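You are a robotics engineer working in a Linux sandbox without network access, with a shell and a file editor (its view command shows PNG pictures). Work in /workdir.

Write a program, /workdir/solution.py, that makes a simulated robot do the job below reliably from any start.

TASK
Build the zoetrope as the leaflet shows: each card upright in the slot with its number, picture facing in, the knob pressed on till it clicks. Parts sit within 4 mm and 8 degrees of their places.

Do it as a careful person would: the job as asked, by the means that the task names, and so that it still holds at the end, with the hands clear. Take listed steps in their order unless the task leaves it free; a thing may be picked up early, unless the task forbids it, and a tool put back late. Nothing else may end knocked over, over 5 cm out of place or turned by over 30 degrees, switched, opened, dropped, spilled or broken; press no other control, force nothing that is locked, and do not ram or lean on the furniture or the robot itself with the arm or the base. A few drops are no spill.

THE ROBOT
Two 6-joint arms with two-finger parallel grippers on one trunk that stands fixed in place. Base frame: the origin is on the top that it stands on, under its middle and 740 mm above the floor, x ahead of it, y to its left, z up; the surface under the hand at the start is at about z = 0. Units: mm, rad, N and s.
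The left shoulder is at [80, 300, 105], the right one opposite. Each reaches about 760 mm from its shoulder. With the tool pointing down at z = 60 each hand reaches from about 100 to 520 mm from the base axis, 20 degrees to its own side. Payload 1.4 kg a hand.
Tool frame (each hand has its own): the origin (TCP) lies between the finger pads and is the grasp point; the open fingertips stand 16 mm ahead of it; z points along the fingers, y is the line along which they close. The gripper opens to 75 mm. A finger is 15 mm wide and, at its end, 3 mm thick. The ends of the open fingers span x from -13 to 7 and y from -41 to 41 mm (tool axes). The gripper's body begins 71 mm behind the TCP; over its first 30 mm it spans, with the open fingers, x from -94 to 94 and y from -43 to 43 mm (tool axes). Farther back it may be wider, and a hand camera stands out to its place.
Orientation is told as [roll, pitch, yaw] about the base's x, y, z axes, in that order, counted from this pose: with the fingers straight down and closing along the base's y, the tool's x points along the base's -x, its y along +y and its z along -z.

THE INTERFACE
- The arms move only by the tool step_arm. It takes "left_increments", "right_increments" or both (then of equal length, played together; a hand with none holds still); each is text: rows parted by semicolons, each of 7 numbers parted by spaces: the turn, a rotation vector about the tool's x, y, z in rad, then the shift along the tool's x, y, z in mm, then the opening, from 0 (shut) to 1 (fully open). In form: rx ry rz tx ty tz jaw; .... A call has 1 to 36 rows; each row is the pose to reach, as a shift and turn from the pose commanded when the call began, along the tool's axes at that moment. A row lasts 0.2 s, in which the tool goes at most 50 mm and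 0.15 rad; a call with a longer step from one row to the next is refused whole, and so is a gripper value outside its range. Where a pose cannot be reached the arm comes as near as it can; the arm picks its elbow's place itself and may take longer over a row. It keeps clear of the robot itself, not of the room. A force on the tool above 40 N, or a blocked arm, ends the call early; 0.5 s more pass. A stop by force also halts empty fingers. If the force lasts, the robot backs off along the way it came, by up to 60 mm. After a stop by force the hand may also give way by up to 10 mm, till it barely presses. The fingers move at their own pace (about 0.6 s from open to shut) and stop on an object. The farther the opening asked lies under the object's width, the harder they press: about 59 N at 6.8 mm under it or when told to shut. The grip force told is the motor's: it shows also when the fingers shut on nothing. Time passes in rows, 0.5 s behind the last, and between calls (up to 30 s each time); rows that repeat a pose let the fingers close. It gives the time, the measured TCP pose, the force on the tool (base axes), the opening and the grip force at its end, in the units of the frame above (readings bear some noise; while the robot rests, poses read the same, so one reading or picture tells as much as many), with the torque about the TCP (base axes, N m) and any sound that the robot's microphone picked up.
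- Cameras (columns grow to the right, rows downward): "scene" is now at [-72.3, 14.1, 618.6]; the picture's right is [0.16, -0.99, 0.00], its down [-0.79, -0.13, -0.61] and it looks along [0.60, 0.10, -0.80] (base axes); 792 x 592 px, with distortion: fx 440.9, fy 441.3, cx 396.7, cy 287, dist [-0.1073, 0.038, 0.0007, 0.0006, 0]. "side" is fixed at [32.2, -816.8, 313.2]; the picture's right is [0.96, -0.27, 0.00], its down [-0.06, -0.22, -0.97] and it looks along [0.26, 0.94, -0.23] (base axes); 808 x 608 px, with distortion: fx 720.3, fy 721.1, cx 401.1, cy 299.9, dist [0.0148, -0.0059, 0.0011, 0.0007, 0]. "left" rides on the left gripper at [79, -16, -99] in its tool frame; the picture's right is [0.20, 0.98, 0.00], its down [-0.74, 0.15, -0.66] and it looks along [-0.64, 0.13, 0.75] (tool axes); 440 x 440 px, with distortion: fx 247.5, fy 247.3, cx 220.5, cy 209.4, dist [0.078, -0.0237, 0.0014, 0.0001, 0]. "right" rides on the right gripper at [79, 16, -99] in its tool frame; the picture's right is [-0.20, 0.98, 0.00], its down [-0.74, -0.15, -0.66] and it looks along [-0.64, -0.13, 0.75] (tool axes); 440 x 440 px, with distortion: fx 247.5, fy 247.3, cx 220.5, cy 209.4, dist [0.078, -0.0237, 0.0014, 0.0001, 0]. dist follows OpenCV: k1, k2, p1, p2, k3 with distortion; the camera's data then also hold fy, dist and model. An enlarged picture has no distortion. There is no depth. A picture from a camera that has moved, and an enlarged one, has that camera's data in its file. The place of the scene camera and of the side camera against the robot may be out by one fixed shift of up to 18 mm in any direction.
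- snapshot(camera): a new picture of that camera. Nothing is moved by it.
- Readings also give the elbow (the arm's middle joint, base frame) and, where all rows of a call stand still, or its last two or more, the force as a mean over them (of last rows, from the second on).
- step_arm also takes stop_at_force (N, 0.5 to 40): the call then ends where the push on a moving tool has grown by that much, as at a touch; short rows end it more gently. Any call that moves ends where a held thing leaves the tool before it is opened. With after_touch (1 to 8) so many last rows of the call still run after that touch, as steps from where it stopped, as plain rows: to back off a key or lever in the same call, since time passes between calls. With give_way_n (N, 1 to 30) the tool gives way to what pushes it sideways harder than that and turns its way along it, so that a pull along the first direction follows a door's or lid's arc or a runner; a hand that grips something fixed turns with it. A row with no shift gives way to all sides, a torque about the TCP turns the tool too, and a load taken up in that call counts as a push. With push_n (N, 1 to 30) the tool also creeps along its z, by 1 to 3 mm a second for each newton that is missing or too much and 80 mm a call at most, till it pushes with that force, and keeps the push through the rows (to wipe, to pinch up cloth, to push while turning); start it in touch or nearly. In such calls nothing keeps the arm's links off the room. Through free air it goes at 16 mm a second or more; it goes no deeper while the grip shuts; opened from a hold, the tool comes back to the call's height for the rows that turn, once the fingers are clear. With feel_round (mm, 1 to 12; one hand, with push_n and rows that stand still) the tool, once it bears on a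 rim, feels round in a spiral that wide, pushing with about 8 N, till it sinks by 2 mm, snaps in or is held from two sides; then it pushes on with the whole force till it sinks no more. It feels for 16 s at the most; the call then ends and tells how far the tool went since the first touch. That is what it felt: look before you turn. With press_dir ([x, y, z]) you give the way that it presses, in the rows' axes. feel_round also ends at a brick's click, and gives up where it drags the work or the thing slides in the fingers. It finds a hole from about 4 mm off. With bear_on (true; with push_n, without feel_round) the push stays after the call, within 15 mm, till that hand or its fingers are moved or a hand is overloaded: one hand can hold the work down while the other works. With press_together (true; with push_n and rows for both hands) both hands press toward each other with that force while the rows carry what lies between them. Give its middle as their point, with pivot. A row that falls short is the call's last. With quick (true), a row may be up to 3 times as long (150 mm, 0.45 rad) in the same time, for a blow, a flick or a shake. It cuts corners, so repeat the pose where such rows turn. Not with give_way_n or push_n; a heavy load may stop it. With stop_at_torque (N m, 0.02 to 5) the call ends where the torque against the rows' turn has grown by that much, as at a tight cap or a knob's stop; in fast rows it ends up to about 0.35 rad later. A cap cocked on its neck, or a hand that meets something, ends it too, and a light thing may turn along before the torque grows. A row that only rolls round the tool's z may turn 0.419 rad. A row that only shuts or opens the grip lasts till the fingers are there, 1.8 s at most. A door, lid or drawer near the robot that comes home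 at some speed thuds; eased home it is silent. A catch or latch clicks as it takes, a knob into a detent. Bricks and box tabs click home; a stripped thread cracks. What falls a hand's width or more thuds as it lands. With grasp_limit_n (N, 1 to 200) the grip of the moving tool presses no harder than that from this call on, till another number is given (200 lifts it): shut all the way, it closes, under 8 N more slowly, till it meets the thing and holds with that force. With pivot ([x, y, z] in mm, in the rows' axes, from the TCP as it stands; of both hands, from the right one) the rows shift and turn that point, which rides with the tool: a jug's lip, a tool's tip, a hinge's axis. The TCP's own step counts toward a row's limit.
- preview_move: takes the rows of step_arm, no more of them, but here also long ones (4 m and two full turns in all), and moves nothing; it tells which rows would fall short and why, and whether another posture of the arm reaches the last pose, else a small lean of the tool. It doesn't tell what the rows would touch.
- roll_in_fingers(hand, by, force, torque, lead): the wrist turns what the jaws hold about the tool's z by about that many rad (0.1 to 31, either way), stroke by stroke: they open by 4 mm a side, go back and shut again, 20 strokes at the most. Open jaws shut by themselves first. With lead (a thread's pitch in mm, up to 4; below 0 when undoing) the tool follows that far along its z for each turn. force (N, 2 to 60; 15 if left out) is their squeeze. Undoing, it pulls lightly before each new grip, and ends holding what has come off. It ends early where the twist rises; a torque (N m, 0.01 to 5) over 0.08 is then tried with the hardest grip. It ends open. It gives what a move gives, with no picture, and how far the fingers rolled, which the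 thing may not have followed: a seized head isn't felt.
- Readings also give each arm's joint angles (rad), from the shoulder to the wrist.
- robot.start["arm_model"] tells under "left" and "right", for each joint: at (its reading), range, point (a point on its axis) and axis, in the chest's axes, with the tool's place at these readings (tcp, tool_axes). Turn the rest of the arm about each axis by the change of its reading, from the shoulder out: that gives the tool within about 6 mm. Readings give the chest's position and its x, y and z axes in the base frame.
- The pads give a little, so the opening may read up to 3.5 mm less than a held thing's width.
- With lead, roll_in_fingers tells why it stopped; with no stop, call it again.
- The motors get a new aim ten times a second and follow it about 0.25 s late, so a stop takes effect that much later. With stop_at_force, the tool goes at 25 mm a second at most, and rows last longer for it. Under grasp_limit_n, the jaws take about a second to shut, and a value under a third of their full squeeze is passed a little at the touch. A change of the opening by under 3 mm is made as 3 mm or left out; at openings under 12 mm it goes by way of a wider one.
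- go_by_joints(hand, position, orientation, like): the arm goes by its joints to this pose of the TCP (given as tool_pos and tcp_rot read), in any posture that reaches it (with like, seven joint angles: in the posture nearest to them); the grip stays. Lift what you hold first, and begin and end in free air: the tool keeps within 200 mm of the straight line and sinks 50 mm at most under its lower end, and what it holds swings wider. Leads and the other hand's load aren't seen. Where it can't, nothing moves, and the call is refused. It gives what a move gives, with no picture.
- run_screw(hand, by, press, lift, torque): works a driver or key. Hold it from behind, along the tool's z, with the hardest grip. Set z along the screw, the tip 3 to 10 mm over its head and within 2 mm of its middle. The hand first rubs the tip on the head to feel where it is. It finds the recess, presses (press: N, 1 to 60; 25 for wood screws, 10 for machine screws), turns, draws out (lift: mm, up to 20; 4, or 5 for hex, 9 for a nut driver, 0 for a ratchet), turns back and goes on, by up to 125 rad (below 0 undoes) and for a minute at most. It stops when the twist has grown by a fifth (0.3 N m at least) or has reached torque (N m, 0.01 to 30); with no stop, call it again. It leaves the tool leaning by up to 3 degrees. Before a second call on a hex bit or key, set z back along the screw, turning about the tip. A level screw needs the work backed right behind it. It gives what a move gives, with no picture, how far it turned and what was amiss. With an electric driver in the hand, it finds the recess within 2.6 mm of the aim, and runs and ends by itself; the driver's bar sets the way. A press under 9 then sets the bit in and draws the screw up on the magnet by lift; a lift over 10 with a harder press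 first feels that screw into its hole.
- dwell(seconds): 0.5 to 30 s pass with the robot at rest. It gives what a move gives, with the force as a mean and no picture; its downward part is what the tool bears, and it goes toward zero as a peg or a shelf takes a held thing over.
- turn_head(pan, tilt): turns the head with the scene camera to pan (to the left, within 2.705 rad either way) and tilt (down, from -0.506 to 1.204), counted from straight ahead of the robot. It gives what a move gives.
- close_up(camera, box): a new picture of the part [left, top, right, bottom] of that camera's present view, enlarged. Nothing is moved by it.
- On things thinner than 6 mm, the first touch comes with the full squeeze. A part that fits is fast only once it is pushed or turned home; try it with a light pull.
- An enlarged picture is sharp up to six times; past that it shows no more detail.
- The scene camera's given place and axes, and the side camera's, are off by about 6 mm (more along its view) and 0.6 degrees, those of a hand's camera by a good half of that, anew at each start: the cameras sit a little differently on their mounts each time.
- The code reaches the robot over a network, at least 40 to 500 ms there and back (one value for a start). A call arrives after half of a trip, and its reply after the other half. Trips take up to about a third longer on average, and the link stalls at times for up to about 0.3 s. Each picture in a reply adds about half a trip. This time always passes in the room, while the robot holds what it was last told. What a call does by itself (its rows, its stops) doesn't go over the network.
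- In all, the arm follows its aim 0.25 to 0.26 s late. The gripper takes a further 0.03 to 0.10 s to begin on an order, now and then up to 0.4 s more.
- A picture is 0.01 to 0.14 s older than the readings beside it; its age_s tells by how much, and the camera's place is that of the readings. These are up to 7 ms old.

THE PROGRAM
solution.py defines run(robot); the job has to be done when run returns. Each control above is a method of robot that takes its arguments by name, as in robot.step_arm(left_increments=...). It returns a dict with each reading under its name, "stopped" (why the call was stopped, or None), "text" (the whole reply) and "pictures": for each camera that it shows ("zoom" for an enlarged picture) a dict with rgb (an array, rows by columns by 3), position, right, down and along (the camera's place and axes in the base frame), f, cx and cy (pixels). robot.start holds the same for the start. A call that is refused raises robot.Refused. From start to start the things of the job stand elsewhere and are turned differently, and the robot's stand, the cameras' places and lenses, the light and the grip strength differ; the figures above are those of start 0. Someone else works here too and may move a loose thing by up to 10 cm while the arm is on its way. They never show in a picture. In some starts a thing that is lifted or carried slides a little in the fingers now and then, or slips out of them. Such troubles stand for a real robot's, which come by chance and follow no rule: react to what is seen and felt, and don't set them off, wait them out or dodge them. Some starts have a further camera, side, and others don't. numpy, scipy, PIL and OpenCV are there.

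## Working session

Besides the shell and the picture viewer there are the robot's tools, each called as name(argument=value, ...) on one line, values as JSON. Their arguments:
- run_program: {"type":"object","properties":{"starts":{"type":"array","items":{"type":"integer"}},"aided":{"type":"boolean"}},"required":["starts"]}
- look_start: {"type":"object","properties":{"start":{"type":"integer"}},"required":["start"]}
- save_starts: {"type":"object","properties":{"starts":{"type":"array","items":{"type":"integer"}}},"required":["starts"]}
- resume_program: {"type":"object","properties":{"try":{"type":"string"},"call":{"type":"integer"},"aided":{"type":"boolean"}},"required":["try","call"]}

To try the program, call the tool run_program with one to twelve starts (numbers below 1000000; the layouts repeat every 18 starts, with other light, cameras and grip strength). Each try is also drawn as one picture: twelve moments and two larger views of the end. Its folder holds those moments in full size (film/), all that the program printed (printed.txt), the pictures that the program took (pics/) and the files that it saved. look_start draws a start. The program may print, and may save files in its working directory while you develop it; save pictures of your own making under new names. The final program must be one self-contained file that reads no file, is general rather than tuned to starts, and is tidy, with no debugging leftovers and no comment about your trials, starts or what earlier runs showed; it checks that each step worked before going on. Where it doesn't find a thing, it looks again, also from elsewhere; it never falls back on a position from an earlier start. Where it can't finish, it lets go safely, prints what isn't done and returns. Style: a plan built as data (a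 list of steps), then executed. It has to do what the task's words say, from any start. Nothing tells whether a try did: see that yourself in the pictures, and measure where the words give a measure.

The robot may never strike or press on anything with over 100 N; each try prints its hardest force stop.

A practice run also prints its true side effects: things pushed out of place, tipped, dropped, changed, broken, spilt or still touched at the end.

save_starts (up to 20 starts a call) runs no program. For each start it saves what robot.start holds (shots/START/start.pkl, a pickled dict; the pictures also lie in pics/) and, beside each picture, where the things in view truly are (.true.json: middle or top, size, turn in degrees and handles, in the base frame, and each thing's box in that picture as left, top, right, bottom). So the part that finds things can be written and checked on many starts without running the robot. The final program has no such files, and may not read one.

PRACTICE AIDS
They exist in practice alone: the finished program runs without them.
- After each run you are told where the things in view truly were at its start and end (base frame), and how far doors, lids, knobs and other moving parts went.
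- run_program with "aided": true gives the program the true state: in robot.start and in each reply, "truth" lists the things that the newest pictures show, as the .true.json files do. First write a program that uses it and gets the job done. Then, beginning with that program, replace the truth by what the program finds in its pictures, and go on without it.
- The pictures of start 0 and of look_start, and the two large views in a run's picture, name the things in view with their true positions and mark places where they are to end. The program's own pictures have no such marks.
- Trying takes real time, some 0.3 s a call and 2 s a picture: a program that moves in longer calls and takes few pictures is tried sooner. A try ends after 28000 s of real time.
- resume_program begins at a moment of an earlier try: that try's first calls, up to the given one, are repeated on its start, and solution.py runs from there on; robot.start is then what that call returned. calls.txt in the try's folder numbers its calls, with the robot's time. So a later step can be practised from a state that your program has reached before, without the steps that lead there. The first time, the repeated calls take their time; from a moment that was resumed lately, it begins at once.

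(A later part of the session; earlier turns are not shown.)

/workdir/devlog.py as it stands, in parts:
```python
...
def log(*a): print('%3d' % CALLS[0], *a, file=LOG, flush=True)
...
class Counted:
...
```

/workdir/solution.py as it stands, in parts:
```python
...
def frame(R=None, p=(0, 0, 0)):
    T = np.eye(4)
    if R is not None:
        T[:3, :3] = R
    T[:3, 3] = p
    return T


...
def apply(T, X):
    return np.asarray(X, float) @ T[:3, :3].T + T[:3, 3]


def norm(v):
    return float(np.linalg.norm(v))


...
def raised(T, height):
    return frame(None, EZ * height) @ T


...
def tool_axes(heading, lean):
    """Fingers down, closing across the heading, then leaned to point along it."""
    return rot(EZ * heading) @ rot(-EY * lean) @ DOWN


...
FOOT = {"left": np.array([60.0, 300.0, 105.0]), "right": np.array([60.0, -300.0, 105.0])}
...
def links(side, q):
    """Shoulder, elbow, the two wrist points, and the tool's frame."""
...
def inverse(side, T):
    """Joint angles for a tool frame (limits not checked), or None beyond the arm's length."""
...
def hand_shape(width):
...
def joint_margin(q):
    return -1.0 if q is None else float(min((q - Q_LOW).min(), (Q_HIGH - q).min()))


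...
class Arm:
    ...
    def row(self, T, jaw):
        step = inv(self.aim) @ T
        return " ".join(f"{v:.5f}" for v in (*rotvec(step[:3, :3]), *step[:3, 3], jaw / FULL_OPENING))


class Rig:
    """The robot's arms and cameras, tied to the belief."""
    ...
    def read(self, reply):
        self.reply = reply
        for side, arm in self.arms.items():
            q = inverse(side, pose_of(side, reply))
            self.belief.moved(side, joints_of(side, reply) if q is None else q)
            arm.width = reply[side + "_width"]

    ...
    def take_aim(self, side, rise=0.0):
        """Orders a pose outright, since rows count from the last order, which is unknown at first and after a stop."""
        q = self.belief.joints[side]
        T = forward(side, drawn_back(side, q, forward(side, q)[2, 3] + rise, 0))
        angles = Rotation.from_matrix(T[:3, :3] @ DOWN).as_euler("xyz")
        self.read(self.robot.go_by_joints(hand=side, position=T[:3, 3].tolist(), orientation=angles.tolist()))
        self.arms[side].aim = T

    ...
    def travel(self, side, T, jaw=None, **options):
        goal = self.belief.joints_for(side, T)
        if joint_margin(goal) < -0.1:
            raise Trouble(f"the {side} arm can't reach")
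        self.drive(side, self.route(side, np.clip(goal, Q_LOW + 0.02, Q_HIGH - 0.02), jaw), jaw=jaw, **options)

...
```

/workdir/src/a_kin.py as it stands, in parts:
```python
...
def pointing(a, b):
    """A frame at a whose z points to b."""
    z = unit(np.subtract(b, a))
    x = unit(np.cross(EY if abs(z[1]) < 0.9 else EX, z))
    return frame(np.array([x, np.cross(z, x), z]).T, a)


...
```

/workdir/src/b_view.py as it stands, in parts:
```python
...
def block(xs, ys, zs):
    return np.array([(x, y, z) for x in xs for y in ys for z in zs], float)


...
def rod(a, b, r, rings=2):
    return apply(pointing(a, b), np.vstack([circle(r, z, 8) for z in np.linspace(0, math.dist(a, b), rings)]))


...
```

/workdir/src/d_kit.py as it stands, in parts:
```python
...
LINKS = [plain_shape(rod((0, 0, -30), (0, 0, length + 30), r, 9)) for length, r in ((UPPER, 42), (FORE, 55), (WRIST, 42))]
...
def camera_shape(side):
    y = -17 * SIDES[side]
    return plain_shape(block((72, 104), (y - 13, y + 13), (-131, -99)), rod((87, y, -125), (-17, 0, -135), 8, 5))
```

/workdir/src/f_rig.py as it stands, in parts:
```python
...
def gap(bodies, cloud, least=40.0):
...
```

run_program(starts=[0], aided=true)

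```text
start 0: the program ran to its end; ended at 59 s after 40 calls; force stops 0; side effects: none; picture: runs/007_start0/film.png
truly, at the start (base frame, mm): bearing collar middle [144.0, 96.0, 6.0], turned -127.0 degrees; slotted disc middle [237.0, 359.0, 27.0], turned 148.0 degrees; spacer sleeve middle [509.0, 364.0, 26.0], turned 141.0 degrees; picture card middle [260.0, -105.0, 41.0], turned -90.0 degrees; picture card middle [260.0, -177.0, 41.0], turned -90.0 degrees; picture card middle [260.0, -249.0, 41.0], turned -90.0 degrees; picture card middle [260.0, -321.0, 41.0], turned -90.0 degrees; picture card middle [355.0, -105.0, 41.0], turned -90.0 degrees; picture card middle [355.0, -177.0, 41.0], turned -90.0 degrees; picture card middle [355.0, -249.0, 41.0], turned -90.0 degrees; picture card middle [355.0, -321.0, 41.0], turned -90.0 degrees; picture card middle [450.0, -105.0, 41.0], turned -90.0 degrees; picture card middle [450.0, -177.0, 41.0], turned -90.0 degrees; picture card middle [450.0, -249.0, 41.0], turned -90.0 degrees; picture card middle [450.0, -321.0, 41.0], turned -90.0 degrees; top ring middle [435.0, 220.0, 22.0], turned -90.0 degrees
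truly, at the end (base frame, mm): bearing collar middle [144.0, 96.0, 6.0], turned -127.0 degrees; slotted disc middle [237.0, 359.0, 27.0], turned 148.0 degrees; spacer sleeve middle [509.0, 364.0, 26.0], turned 141.0 degrees; picture card middle [260.0, -105.0, 41.0], turned -90.0 degrees; picture card middle [260.0, -177.0, 41.0], turned -90.0 degrees; picture card middle [260.0, -249.0, 41.0], turned -90.0 degrees; picture card middle [260.0, -321.0, 41.0], turned -90.0 degrees; picture card middle [355.0, -105.0, 41.0], turned -90.0 degrees; picture card middle [355.0, -177.0, 41.0], turned -90.0 degrees; picture card middle [355.0, -249.0, 41.0], turned -90.0 degrees; picture card middle [355.0, -321.0, 41.0], turned -90.0 degrees; picture card middle [450.0, -105.0, 41.0], turned -90.0 degrees; picture card middle [450.0, -177.0, 41.0], turned -90.0 degrees; picture card middle [450.0, -249.0, 41.0], turned -90.0 degrees; picture card middle [450.0, -321.0, 41.0], turned -90.0 degrees; top ring middle [435.0, 220.0, 22.0], turned -90.0 degrees
```

```bash
cd /workdir && cut -c1-600 runs/007_start0/log.txt | grep -v "^right\|^chest\|^head"
```

```text
  1 time_s: 1.0
left_tool_pos: [421.3, 295.9, 162.0]
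left_tcp_rot: [-0.011, -0.101, 0.007]
left_ft_force: [-6.5, 0.8, -3.0]
left_wrist_torque: [0.01, -0.06, 0.03]
left_width: 75.2
left_grasp_force: 0.1
left_joint angles: [0.005, 0.457, 0.0, 1.1, 1.484, 1.56, 0.012]
left_elbow: [196.9, 299.1, 341.9]
  2 n 7 0 dc [-581.2 -397.1  439.8 -460.5    2.4  -26.2] dq [-579.1 -387.1  429.6 -417.3   -8.4  -14.5] lag [ -2.   -4.7   3.6 -22.9  11.7  -9.6] [ 4.5 -1.   2.1] 3.1
  3       dwell lag [  0.4  -5.6   3.6 -13.    6.  -10.9] [2.5 0.3 1.7] 4.7
  4       rows lag [  0.4  -5.6   3.6 -13.    6.  -10.9] [2.5 0.3 1.7] 6.0
  5       dwell lag [  0.4  -5.6   3.6 -13.    6.  -10.9] [2.5 0.3 1.7] 7.6
  6       rows lag [  0.4  -5.6   3.6 -13.    6.  -10.9] [2.5 0.3 1.7] 8.9
  7 n 3 0 dc [   0.   -21.4  262.2 -240.7    0.     0. ] dq [   0.7  -22.9  262.9 -223.1    0.7   -0.6] lag [ -0.3  -4.1   2.8 -30.7   5.3 -10.3] [ 6.  -2.5  2.7] 10.2
  8       dwell lag [ -0.8  -5.3   3.6 -13.3   6.5  -8.1] [ 2.4 -0.2  1.6] 11.8
  9       rows lag [ -0.8  -5.3   3.6 -13.3   6.5  -8.1] [ 2.4 -0.2  1.6] 13.1
 10       dwell lag [ -0.8  -5.3   3.6 -13.3   6.5  -8.1] [ 2.4 -0.2  1.6] 14.8
 11       rows lag [ -0.8  -5.3   3.6 -13.3   6.5  -8.1] [ 2.4 -0.2  1.6] 16.0
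 12 n 3 0 dc [   0.    21.4 -262.2  240.7    0.     0. ] dq [  -0.5   10.9 -254.2  202.4   -0.9   -1.3] lag [-0.3  5.3 -4.3 25.   7.5 -6.8] [-3.   3.7 -2.4] 17.2
 13       dwell lag [ 0.3  2.5 -0.3  5.8  6.  -7.3] [-0.1  1.8 -1.2] 18.9
 14       rows lag [ 0.3  2.5 -0.3  5.8  6.  -7.3] [-0.1  1.8 -1.2] 20.1
 15       dwell lag [ 0.3  2.5 -0.3  5.8  6.  -7.3] [-0.1  1.8 -1.2] 21.8
 16       rows lag [ 0.3  2.5 -0.3  5.8  6.  -7.3] [-0.1  1.8 -1.2] 23.1
 17 n 16 0 dc [   0.   -21.4  262.2 -240.7    0.     0. ] dq [   1.5  -15.   257.6 -219.6   -0.7    0.4] lag [ -1.2  -4.    4.2 -15.3   6.7  -7.7] [ 2.6 -0.5  1.1] 27.0
 18       dwell lag [ -0.4  -4.2   3.9 -12.7   6.4  -8.4] [2.3 0.  1.1] 28.6
 19       rows lag [ -0.4  -4.2   3.9 -12.7   6.4  -8.4] [2.3 0.  1.1] 29.9
 20 n 16 0 dc [   0.    21.4 -262.2  240.7    0.     0. ] dq [  -0.6   15.2 -256.5  219.3    0.2   -1.2] lag [ 0.1  2.  -1.8  8.7  6.1 -7.2] [-0.5  2.  -0.8] 33.8
 21       dwell lag [-0.3  0.6  2.1  5.3  6.3 -6.8] [-0.6  1.9 -1.3] 35.5
 22       rows lag [-0.3  0.6  2.1  5.3  6.3 -6.8] [-0.6  1.9 -1.3] 36.7
 23 n 1 2 dc [ 0.  -0.8  4.9 -4.1  0.   0. ] dq [-0.2  1.5 -1.8  2.3  0.1  0.2] lag [-0.1 -1.8  8.9 -1.2  6.2 -6.9] [-0.5  1.9 -2.2] 38.0
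 24 n 1 2 dc [ 0.  -0.8  4.9 -4.1  0.   0. ] dq [-0.  -1.2  6.  -1.8 -0.5  0.9] lag [-0.1 -1.4  7.8 -3.4  6.7 -7.9] [ 0.2  1.6 -1.8] 39.2
 25 n 1 2 dc [ 0.  -0.8  4.9 -4.1  0.   0. ] dq [ 0.7  0.5  6.8  1.7  0.7 -0.6] lag [-0.7 -2.7  5.9 -9.2  6.  -7.2] [ 1.3  0.4 -0.3] 40.5
 26 n 1 2 dc [ 0.  -0.8  4.9 -4.1  0.   0. ] dq [-0.5 -0.7  4.2 -1.5 -0.2 -0.5] lag [ -0.3  -2.8   6.6 -11.8   6.2  -6.8] [ 1.8  0.3 -0.3] 41.8
 27 n 1 2 dc [ 1.7  3.2 -3.4  0.2 -0.8 -1.5] dq [0. 0. 0. 0. 0. 0.] lag [  1.5   0.4   3.2 -11.6   5.4  -8.3] [ 2.8  0.3 -0.3] 43.0
 28 n 1 2 dc [ 1.7  3.2 -3.4  0.2 -0.8 -1.5] dq [ 1.   4.5 -0.8  0.3  0.5  0.8] lag [  2.2  -0.8   0.5 -11.6   4.1 -10.6] [3.2 0.2 1. ] 44.3
 29 n 1 2 dc [ 1.7  3.2 -3.5  0.3 -0.8 -1.5] dq [ 1.5  0.8 -1.2 -2.6 -0.7 -1.3] lag [  2.4   1.6  -1.8  -8.8   4.  -10.9] [3.2 0.3 0.7] 45.5
 30 n 1 2 dc [ 2.6 -2.1  2.3 -0.1 -1.2 -2.3] dq [ 2.1 -0.9  0.5  0.3  1.  -0.1] lag [  2.9   0.4  -0.1  -9.2   1.8 -13.1] [2.9 0.4 0.6] 46.8
 31 n 1 2 dc [ 2.6 -2.1  2.2 -0.1 -1.3 -2.3] dq [ 3.8  1.7 -2.6  1.9  0.2 -3.4] lag [  1.7  -3.4   4.7 -11.2   0.3 -12. ] [1.9 0.2 0.5] 48.0
 32 n 1 2 dc [ 2.6 -2.1  2.2 -0.1 -1.3 -2.3] dq [ 2.9 -0.8  5.1  0.8 -1.8 -3.5] lag [  1.4  -4.7   1.9 -12.2   0.9 -10.8] [ 2.4 -0.2  1.9] 49.3
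 33 n 1 2 dc [-4.3 -1.1  1.2 -0.1  2.1  3.8] dq [-1.5  0.4 -0.4  0.   0.2  0.5] lag [ -1.4  -6.2   3.5 -12.3   2.7  -7.5] [ 1.6 -0.7  1.9] 50.6
 34 n 1 2 dc [-4.3 -1.1  1.2 -0.1  2.1  3.8] dq [-5.   0.  -0.5  0.4  0.   0. ] lag [ -0.7  -7.4   5.2 -12.8   4.7  -3.7] [ 1.6 -0.2  1.8] 51.8
 35 n 1 2 dc [-4.3 -1.1  1.2 -0.1  2.1  3.8] dq [-1.9 -2.4  2.7 -2.4 -0.1 -0.1] lag [ -3.1  -6.1   3.6 -10.6   6.9   0.2] [ 1.1 -0.7  1.7] 53.1
 36 n 9 2 dc [ 912.5 -607.3  501.7  165.7   -4.6  -11.7] dq [ 907.6 -615.8  504.2  146.5   11.7   -1.6] lag [ 1.9  2.4  1.2  8.6 -9.5 -9.9] [-1.7 -1.4 -1.3] 55.9
 37 n 2 2 dc [   0.   -47.3  263.1 -215.7    0.     0. ] dq [   1.4  -49.5  264.4 -195.9   -0.7   -2.3] lag [  0.5   4.5  -0.2 -11.2  -8.7  -7.6] [ 2.9 -0.1  0. ] 57.4
 38 n 5 2 dc [   0.    -1.5  159.4 -157.9    0.     0. ] dq [ -0.9  -4.9  77.6 -71.7  -0.9  -1.9] lag [  1.4   7.9  81.6 -97.3  -7.9  -5.7] [  3.1   0.2 -20.9] 58.6
 38 time_s: 58.6
left_tool_pos: [233.9, 358.8, 90.9]
left_tcp_rot: [0.005, -0.432, 0.305]
left_ft_force: [2.1, -1.1, 1.5]
left_wrist_torque: [-0.02, 0.1, 0.06]
left_width: 75.2
left_grasp_force: 0.1
left_joint angles: [-0.326, -0.6, 0.0, 2.393, 0.918, 1.567, -0.017]
left_elbow: [-62.1, 259.2, 323.1]
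left hand out of reach, approached as far as the arm can: row 3 (row 3: the arm would meet the robot's body; short by 5.0 mm and 0.0 rad)
left joints allow a turn about the tool's z of: [0.0, -2.269]
 38 {'stopped': None, 'text': "left hand would fall short: row 1 (row 1: the arm would meet the robot's body; short by 30.0 mm and 0.0 rad; no clear posture reaches the last pose from here; it does with the tool turned by [-0.209, 0.122, -0.087] rad about the base axes)", 'left hand would fall short': "row 1 (row 1: the arm would meet the robot's body; short by 30.0 mm and 0.0 rad; no clear posture reaches the last pose from here; it does with the tool turned by [-0.209, 0.122, -0.087] rad about the base axes)", 'truth': [{'name': 'bearing collar', 'centre': [144.0, 96.0, 6.0], 'size': [24.0, 
 38 {'stopped': None, 'text': 'every row is in reach', 'every row is in reach': '', 'truth': [{'name': 'bearing collar', 'centre': [144.0, 96.0, 6.0], 'size': [24.0, 24.0, 12.0], 'yaw': -127.0, 'tilt': 0, 'foot_top_z': [0.0, 12.0]}, {'name': 'slotted disc', 'centre': [237.0, 359.0, 27.0], 'size': [155.0, 155.0, 34.0], 'yaw': 148.0, 'tilt': 0, 'foot_top_z': [10.0, 44.0]}, {'name': 'spacer sleeve', 'centre': [509.0, 364.0, 26.0], 'size': [18.0, 18.0, 33.0], 'yaw': 141.0, 'tilt': 0, 'foot_top_z': [10.0, 43.0]}, {'name': 'picture card', 'centre': [260.0, -105.0, 41.0], 'size': [32.0, 3.0, 62.0], '
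```

```bash
cd /workdir && cat > x6.py <<'E'
def run(robot):
    rig = Rig(Counted(robot)); D = []; rng = np.random.default_rng(1)
    s = 'left'; arm = rig.arms[s]
    rig.take_aim(s, 40)
    try:
      for a0 in (0.5, -0.7, -1.5):
        T = frame(tool_axes(a0, .4), FOOT[s] + (250 * np.cos(a0), 250 * np.sin(a0), 70)); rig.travel(s, T)
        k = 0
        while k < (60 if a0 > -1 else 110):
            r, a, lean, h = rng.uniform(80, 330 if a0 < -1 else 250), a0 + rng.uniform(-.5, .5), rng.uniform(-.5, .8), rng.uniform(-1.3, 1.3)
            G = frame(tool_axes(a + h, lean), FOOT[s] + (r * np.cos(a), r * np.sin(a), rng.uniform(15, 60) - 105))
            if joint_margin(inverse(s, G)) < .03: continue
            V = frame(None, (max(0, 270 - r) * np.cos(a), max(0, 270 - r) * np.sin(a), 0)) @ G if a0 > -1 else raised(G, 60)
            if joint_margin(inverse(s, V)) < .03: continue
            k += 1; t = robot.preview_move(left_increments=arm.row(V, 75) + ';' + arm.row(G, 75))['text']; D.append((V, G, t))
    except Exception: log(traceback.format_exc())
    pickle.dump(D, open('prev.pkl', 'wb')); log(time.time() - T0)
E
cat src/[a-f]_*.py devlog.py x6.py > solution.py
cat > t14.py <<'E'
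for f in 'a_kin b_view c_fit d_kit e_belief f_rig'.split(): exec(open(f'/workdir/src/{f}.py').read())
import pickle,re
np.set_printoptions(precision=0,suppress=True,linewidth=200)
D=pickle.load(open('runs/008_start0/prev.pkl','rb')); out=[]
for V,G,t in D:
    q=inverse('left',G); sh,el,wr,cr,T=links('left',q)
    cam=apply(G,(88,-17,-115)); hand=apply(G,hand_shape(75.).cloud)
    def seg(X,a,b): X=np.atleast_2d(X); u=np.clip((X-a)@(b-a)/((b-a)@(b-a)),0,1); return np.linalg.norm(X-a-u[:,None]*(b-a),axis=1).min()
    F=FOOT['left']; m0,m1=np.zeros(3),np.array([-100,0,600.])
    m=re.search(r'row \d: ([^;]*); short by ([\d.]+)',t)
    out.append((m is not None,seg(cam,F*(1,1,0),F),seg(cam,sh,el),seg(hand,F*(1,1,0),F),seg(hand,sh,el),seg(np.vstack([hand,cam]),m0,m1),seg(np.array([wr,cr]),m0,m1),G[0,3],G[1,3],G[2,3],m and m.group(0)))
A=np.array([o[:-1] for o in out],float); ok=A[:,0]==0
print(ok.sum(),len(A)); print('ok, smallest',np.sort(A[ok,1:7],0)[:5].T)
lo=A[ok,1:7].min(0)
for o,a in zip(out,A):
    if o[0] and (a[1:7]>lo-4).all(): print(a[1:],o[-1])
E
```

```text
(no output)
```

run_program(starts=[0], aided=true)

```text
start 0: the program ran to its end; ended at 44 s after 234 calls; force stops 0; side effects: none; picture: runs/008_start0/film.png
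truly, at the start (base frame, mm): bearing collar middle [144.0, 96.0, 6.0], turned -127.0 degrees; slotted disc middle [237.0, 359.0, 27.0], turned 148.0 degrees; spacer sleeve middle [509.0, 364.0, 26.0], turned 141.0 degrees; picture card middle [260.0, -105.0, 41.0], turned -90.0 degrees; picture card middle [260.0, -177.0, 41.0], turned -90.0 degrees; picture card middle [260.0, -249.0, 41.0], turned -90.0 degrees; picture card middle [260.0, -321.0, 41.0], turned -90.0 degrees; picture card middle [355.0, -105.0, 41.0], turned -90.0 degrees; picture card middle [355.0, -177.0, 41.0], turned -90.0 degrees; picture card middle [355.0, -249.0, 41.0], turned -90.0 degrees; picture card middle [355.0, -321.0, 41.0], turned -90.0 degrees; picture card middle [450.0, -105.0, 41.0], turned -90.0 degrees; picture card middle [450.0, -177.0, 41.0], turned -90.0 degrees; picture card middle [450.0, -249.0, 41.0], turned -90.0 degrees; picture card middle [450.0, -321.0, 41.0], turned -90.0 degrees; top ring middle [435.0, 220.0, 22.0], turned -90.0 degrees
truly, at the end (base frame, mm): slotted disc middle [237.0, 359.0, 27.0], turned 148.0 degrees; spacer sleeve middle [509.0, 364.0, 26.0], turned 141.0 degrees; picture card middle [260.0, -105.0, 41.0], turned -90.0 degrees; picture card middle [260.0, -177.0, 41.0], turned -90.0 degrees; picture card middle [260.0, -249.0, 41.0], turned -90.0 degrees; picture card middle [260.0, -321.0, 41.0], turned -90.0 degrees; picture card middle [355.0, -105.0, 41.0], turned -90.0 degrees; picture card middle [355.0, -177.0, 41.0], turned -90.0 degrees; picture card middle [355.0, -249.0, 41.0], turned -90.0 degrees; picture card middle [355.0, -321.0, 41.0], turned -90.0 degrees; picture card middle [450.0, -105.0, 41.0], turned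 -90.0 degrees; picture card middle [450.0, -177.0, 41.0], turned -90.0 degrees; picture card middle [450.0, -249.0, 41.0], turned -90.0 degrees; picture card middle [450.0, -321.0, 41.0], turned -90.0 degrees; top ring middle [435.0, 220.0, 22.0], turned -90.0 degrees; thrust washer middle [250.0, 140.0, 21.0], turned -90.0 degrees
```

```bash
cd /workdir && tail -2 runs/008_start0/log.txt | cut -c1-200; python3 t14.py
```

```text
  4 drive left by [-173.8  -86.     0.1] short [ 1.5 -0.1  0.2] dq [ 3.   3.6 -4.1  3.5  3.4 -3.7] F [1.1, -0.6, -1.1] w 75.2 2.4s
  4 52.31565880775452
127 230
ok, smallest [[ 72.  73.  81.  82.  86.]
 [ 56.  59.  60.  60.  64.]
 [ 55.  57.  60.  61.  64.]
 [ 38.  45.  49.  52.  53.]
 [ 23.  26.  28.  38.  49.]
 [112. 115. 127. 132. 133.]]
[ 73.  56. 144. 124. 357. 492. 163. 412.  16.] row 2: the arm would meet the robot's body; short by 7.0
[ 88.  60.  57.  46. 305. 391. 142. 344.  38.] row 2: the arm would meet the robot's body; short by 11.0
[ 90.  78.  53.  45. 327. 399. 182. 351.  59.] row 2: the arm would meet the robot's body; short by 4.0
[138. 117.  91.  72. 399. 497. 131. 411.  42.] row 2: the arm would meet the robot's body; short by 7.0
[ 92.  87.  54.  38. 314. 405. 113. 376.  39.] row 2: the arm would meet the robot's body; short by 46.0
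[115. 104.  57.  41. 312. 438. 155. 339.  34.] row 2: the arm would meet the robot's body; short by 9.0
[ 72.  60. 117.  98. 284. 383. 219. 315.  16.] row 2: the arm would meet the robot's body; short by 3.0
[ 72.  62.  93.  76. 190. 302. 177. 213.  33.] row 2: the arm would meet the robot's body; short by 11.0
[ 88.  53.  82.  78. 173. 264. 153. 240.  37.] row 2: the arm would meet the robot's body; short by 16.0
[ 90.  82.  73.  57. 147. 231. 132. 166.  52.] row 2: the arm would meet the robot's body; short by 36.0
[ 98.  64. 107.  96.  68. 136.  33. 184.  53.] row 2: the arm would meet the robot's body; short by 23.0
[129. 123.  69.  56. 120. 203.  93. 154.  28.] row 2: the arm would meet the robot's body; short by 14.0
[136. 124.  63.  55. 129. 210. 106. 171.  22.] row 2: the arm would meet the robot's body; short by 16.0
[196. 150. 138. 119.  44. 123.  14. 129.  54.] row 2: the arm would meet the robot's body; short by 21.0
[104.  56.  99. 102.  73. 135.  62. 192.  43.] row 2: the arm would meet the robot's body; short by 29.0
[106.  83.  61.  54. 171. 270.  95. 216.  44.] row 1: the arm would meet the robot's body; short by 10.0
[270. 246. 212. 194.  32. 108.  52.  20.  18.] row 1: the arm would meet the robot's body; short by 35.0
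[153. 146.  66.  65. 180. 297. 125. 169.  15.] row 2: the arm would meet the robot's body; short by 34.0
[ 73.  68.  61.  48. 143. 242. 102. 195.  46.] row 2: the arm would meet the robot's body; short by 31.0
[ 72.  64.  98.  79. 102. 199.  82. 169.  20.] row 2: the arm would meet the robot's body; short by 5.0
[113. 101. 172. 153.  20. 137.  33.  52.  22.] row 2: the arm would meet the robot's body; short by 39.0
[119. 110.  58.  42.  99. 189.  37. 193.  30.] row 2: the arm would meet the robot's body; short by 54.0
[ 71.  78.  55.  39. 150. 266.  66. 168.  25.] row 1: the arm would meet the robot's body; short by 41.0
[ 69.  65.  68.  52. 111. 230.  77. 171.  42.] row 2: the arm would meet the robot's body; short by 41.0
[135. 102.  99.  82.  89. 156.  16. 162.  25.] row 1: the arm would meet the robot's body; short by 84.0
[ 85.  60. 152. 136.  48. 108.  34. 147.  24.] row 2: the arm would meet the robot's body; short by 30.0
[109. 102.  62.  56. 178. 301. 124. 169.  35.] row 2: the arm would meet the robot's body; short by 21.0
```

```bash
cd /workdir && cat > t15.py <<'E'
exec(open('t14.py').read().split("for V,G,t in D")[0])
cam=camera_shape('left'); F=FOOT['left']
for rb,top,rm in ((50,110,30),(50,135,30),(55,135,40),(60,135,40)):
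  base=apply(frame(None,F*(1,1,0)),np.vstack([block((-45,0,45),(-100,-50,0,50,100),(0,8)),rod((0,0,0),(0,0,top),rb,7)]))
  mast=np.vstack([rod((0,0,0),(0,0,15),55),rod((0,0,0),(-100,0,600),rm,24)])
  g=[]
  for V,G,t in D:
    sh,el,wr,cr,T=links('left',inverse('left',G)); B=[(G,hand_shape(75.)),(G,cam),(pointing(wr,cr),LINKS[2])]
    g.append(('row 2' in t or '1, 2' in t or '1-2' in t or '1 to 2' in t or 'rows' in t,gap(B,base,99),gap(B,mast,99),gap(B,rod(sh,el,30,12),99)))
  g=np.array(g); m=g[:,1:].min(1); print('ok',np.sort(m[g[:,0]==0])[:14],'bad',np.sort(m[g[:,0]==1])[::-1][:14])
print(g[(g[:,0]==1)&(m>15)]); print(set(t[:45] for _,_,t in D))
E
python3 t15.py
```

```text
ok [-1.  0.  2.  7.  7.  8.  8. 10. 10. 10. 11. 11. 12. 13.] bad [20. 17. 15. 14. 14. 12. 11. 11. 11. 11. 10. 10. 10.  9.]
ok [-4. -1.  0.  2.  6.  7.  7.  8.  9. 10. 10. 10. 11. 11.] bad [20. 17. 16. 15. 14. 12. 11. 11. 10. 10. 10. 10.  9.  9.]
ok [-6. -5. -3. -1. -1.  3.  5.  6.  6.  8.  9.  9. 10. 10.] bad [19. 17. 17. 15. 13. 12. 10. 10. 10.  8.  7.  7.  6.  6.]
ok [-6. -5. -3. -1. -1.  1.  2.  4.  6.  7.  7.  8.  8.  8.] bad [18. 17. 13. 13. 12. 11. 10. 10.  7.  7.  6.  5.  5.  4.]
[[ 1. 17. 99. 42.]
 [ 1. 18. 66. 25.]]
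{'left hand would fall short: row 1, 2 (row 1: ', 'every row is in reach', 'left hand would fall short: row 2 (row 2: the'}
```

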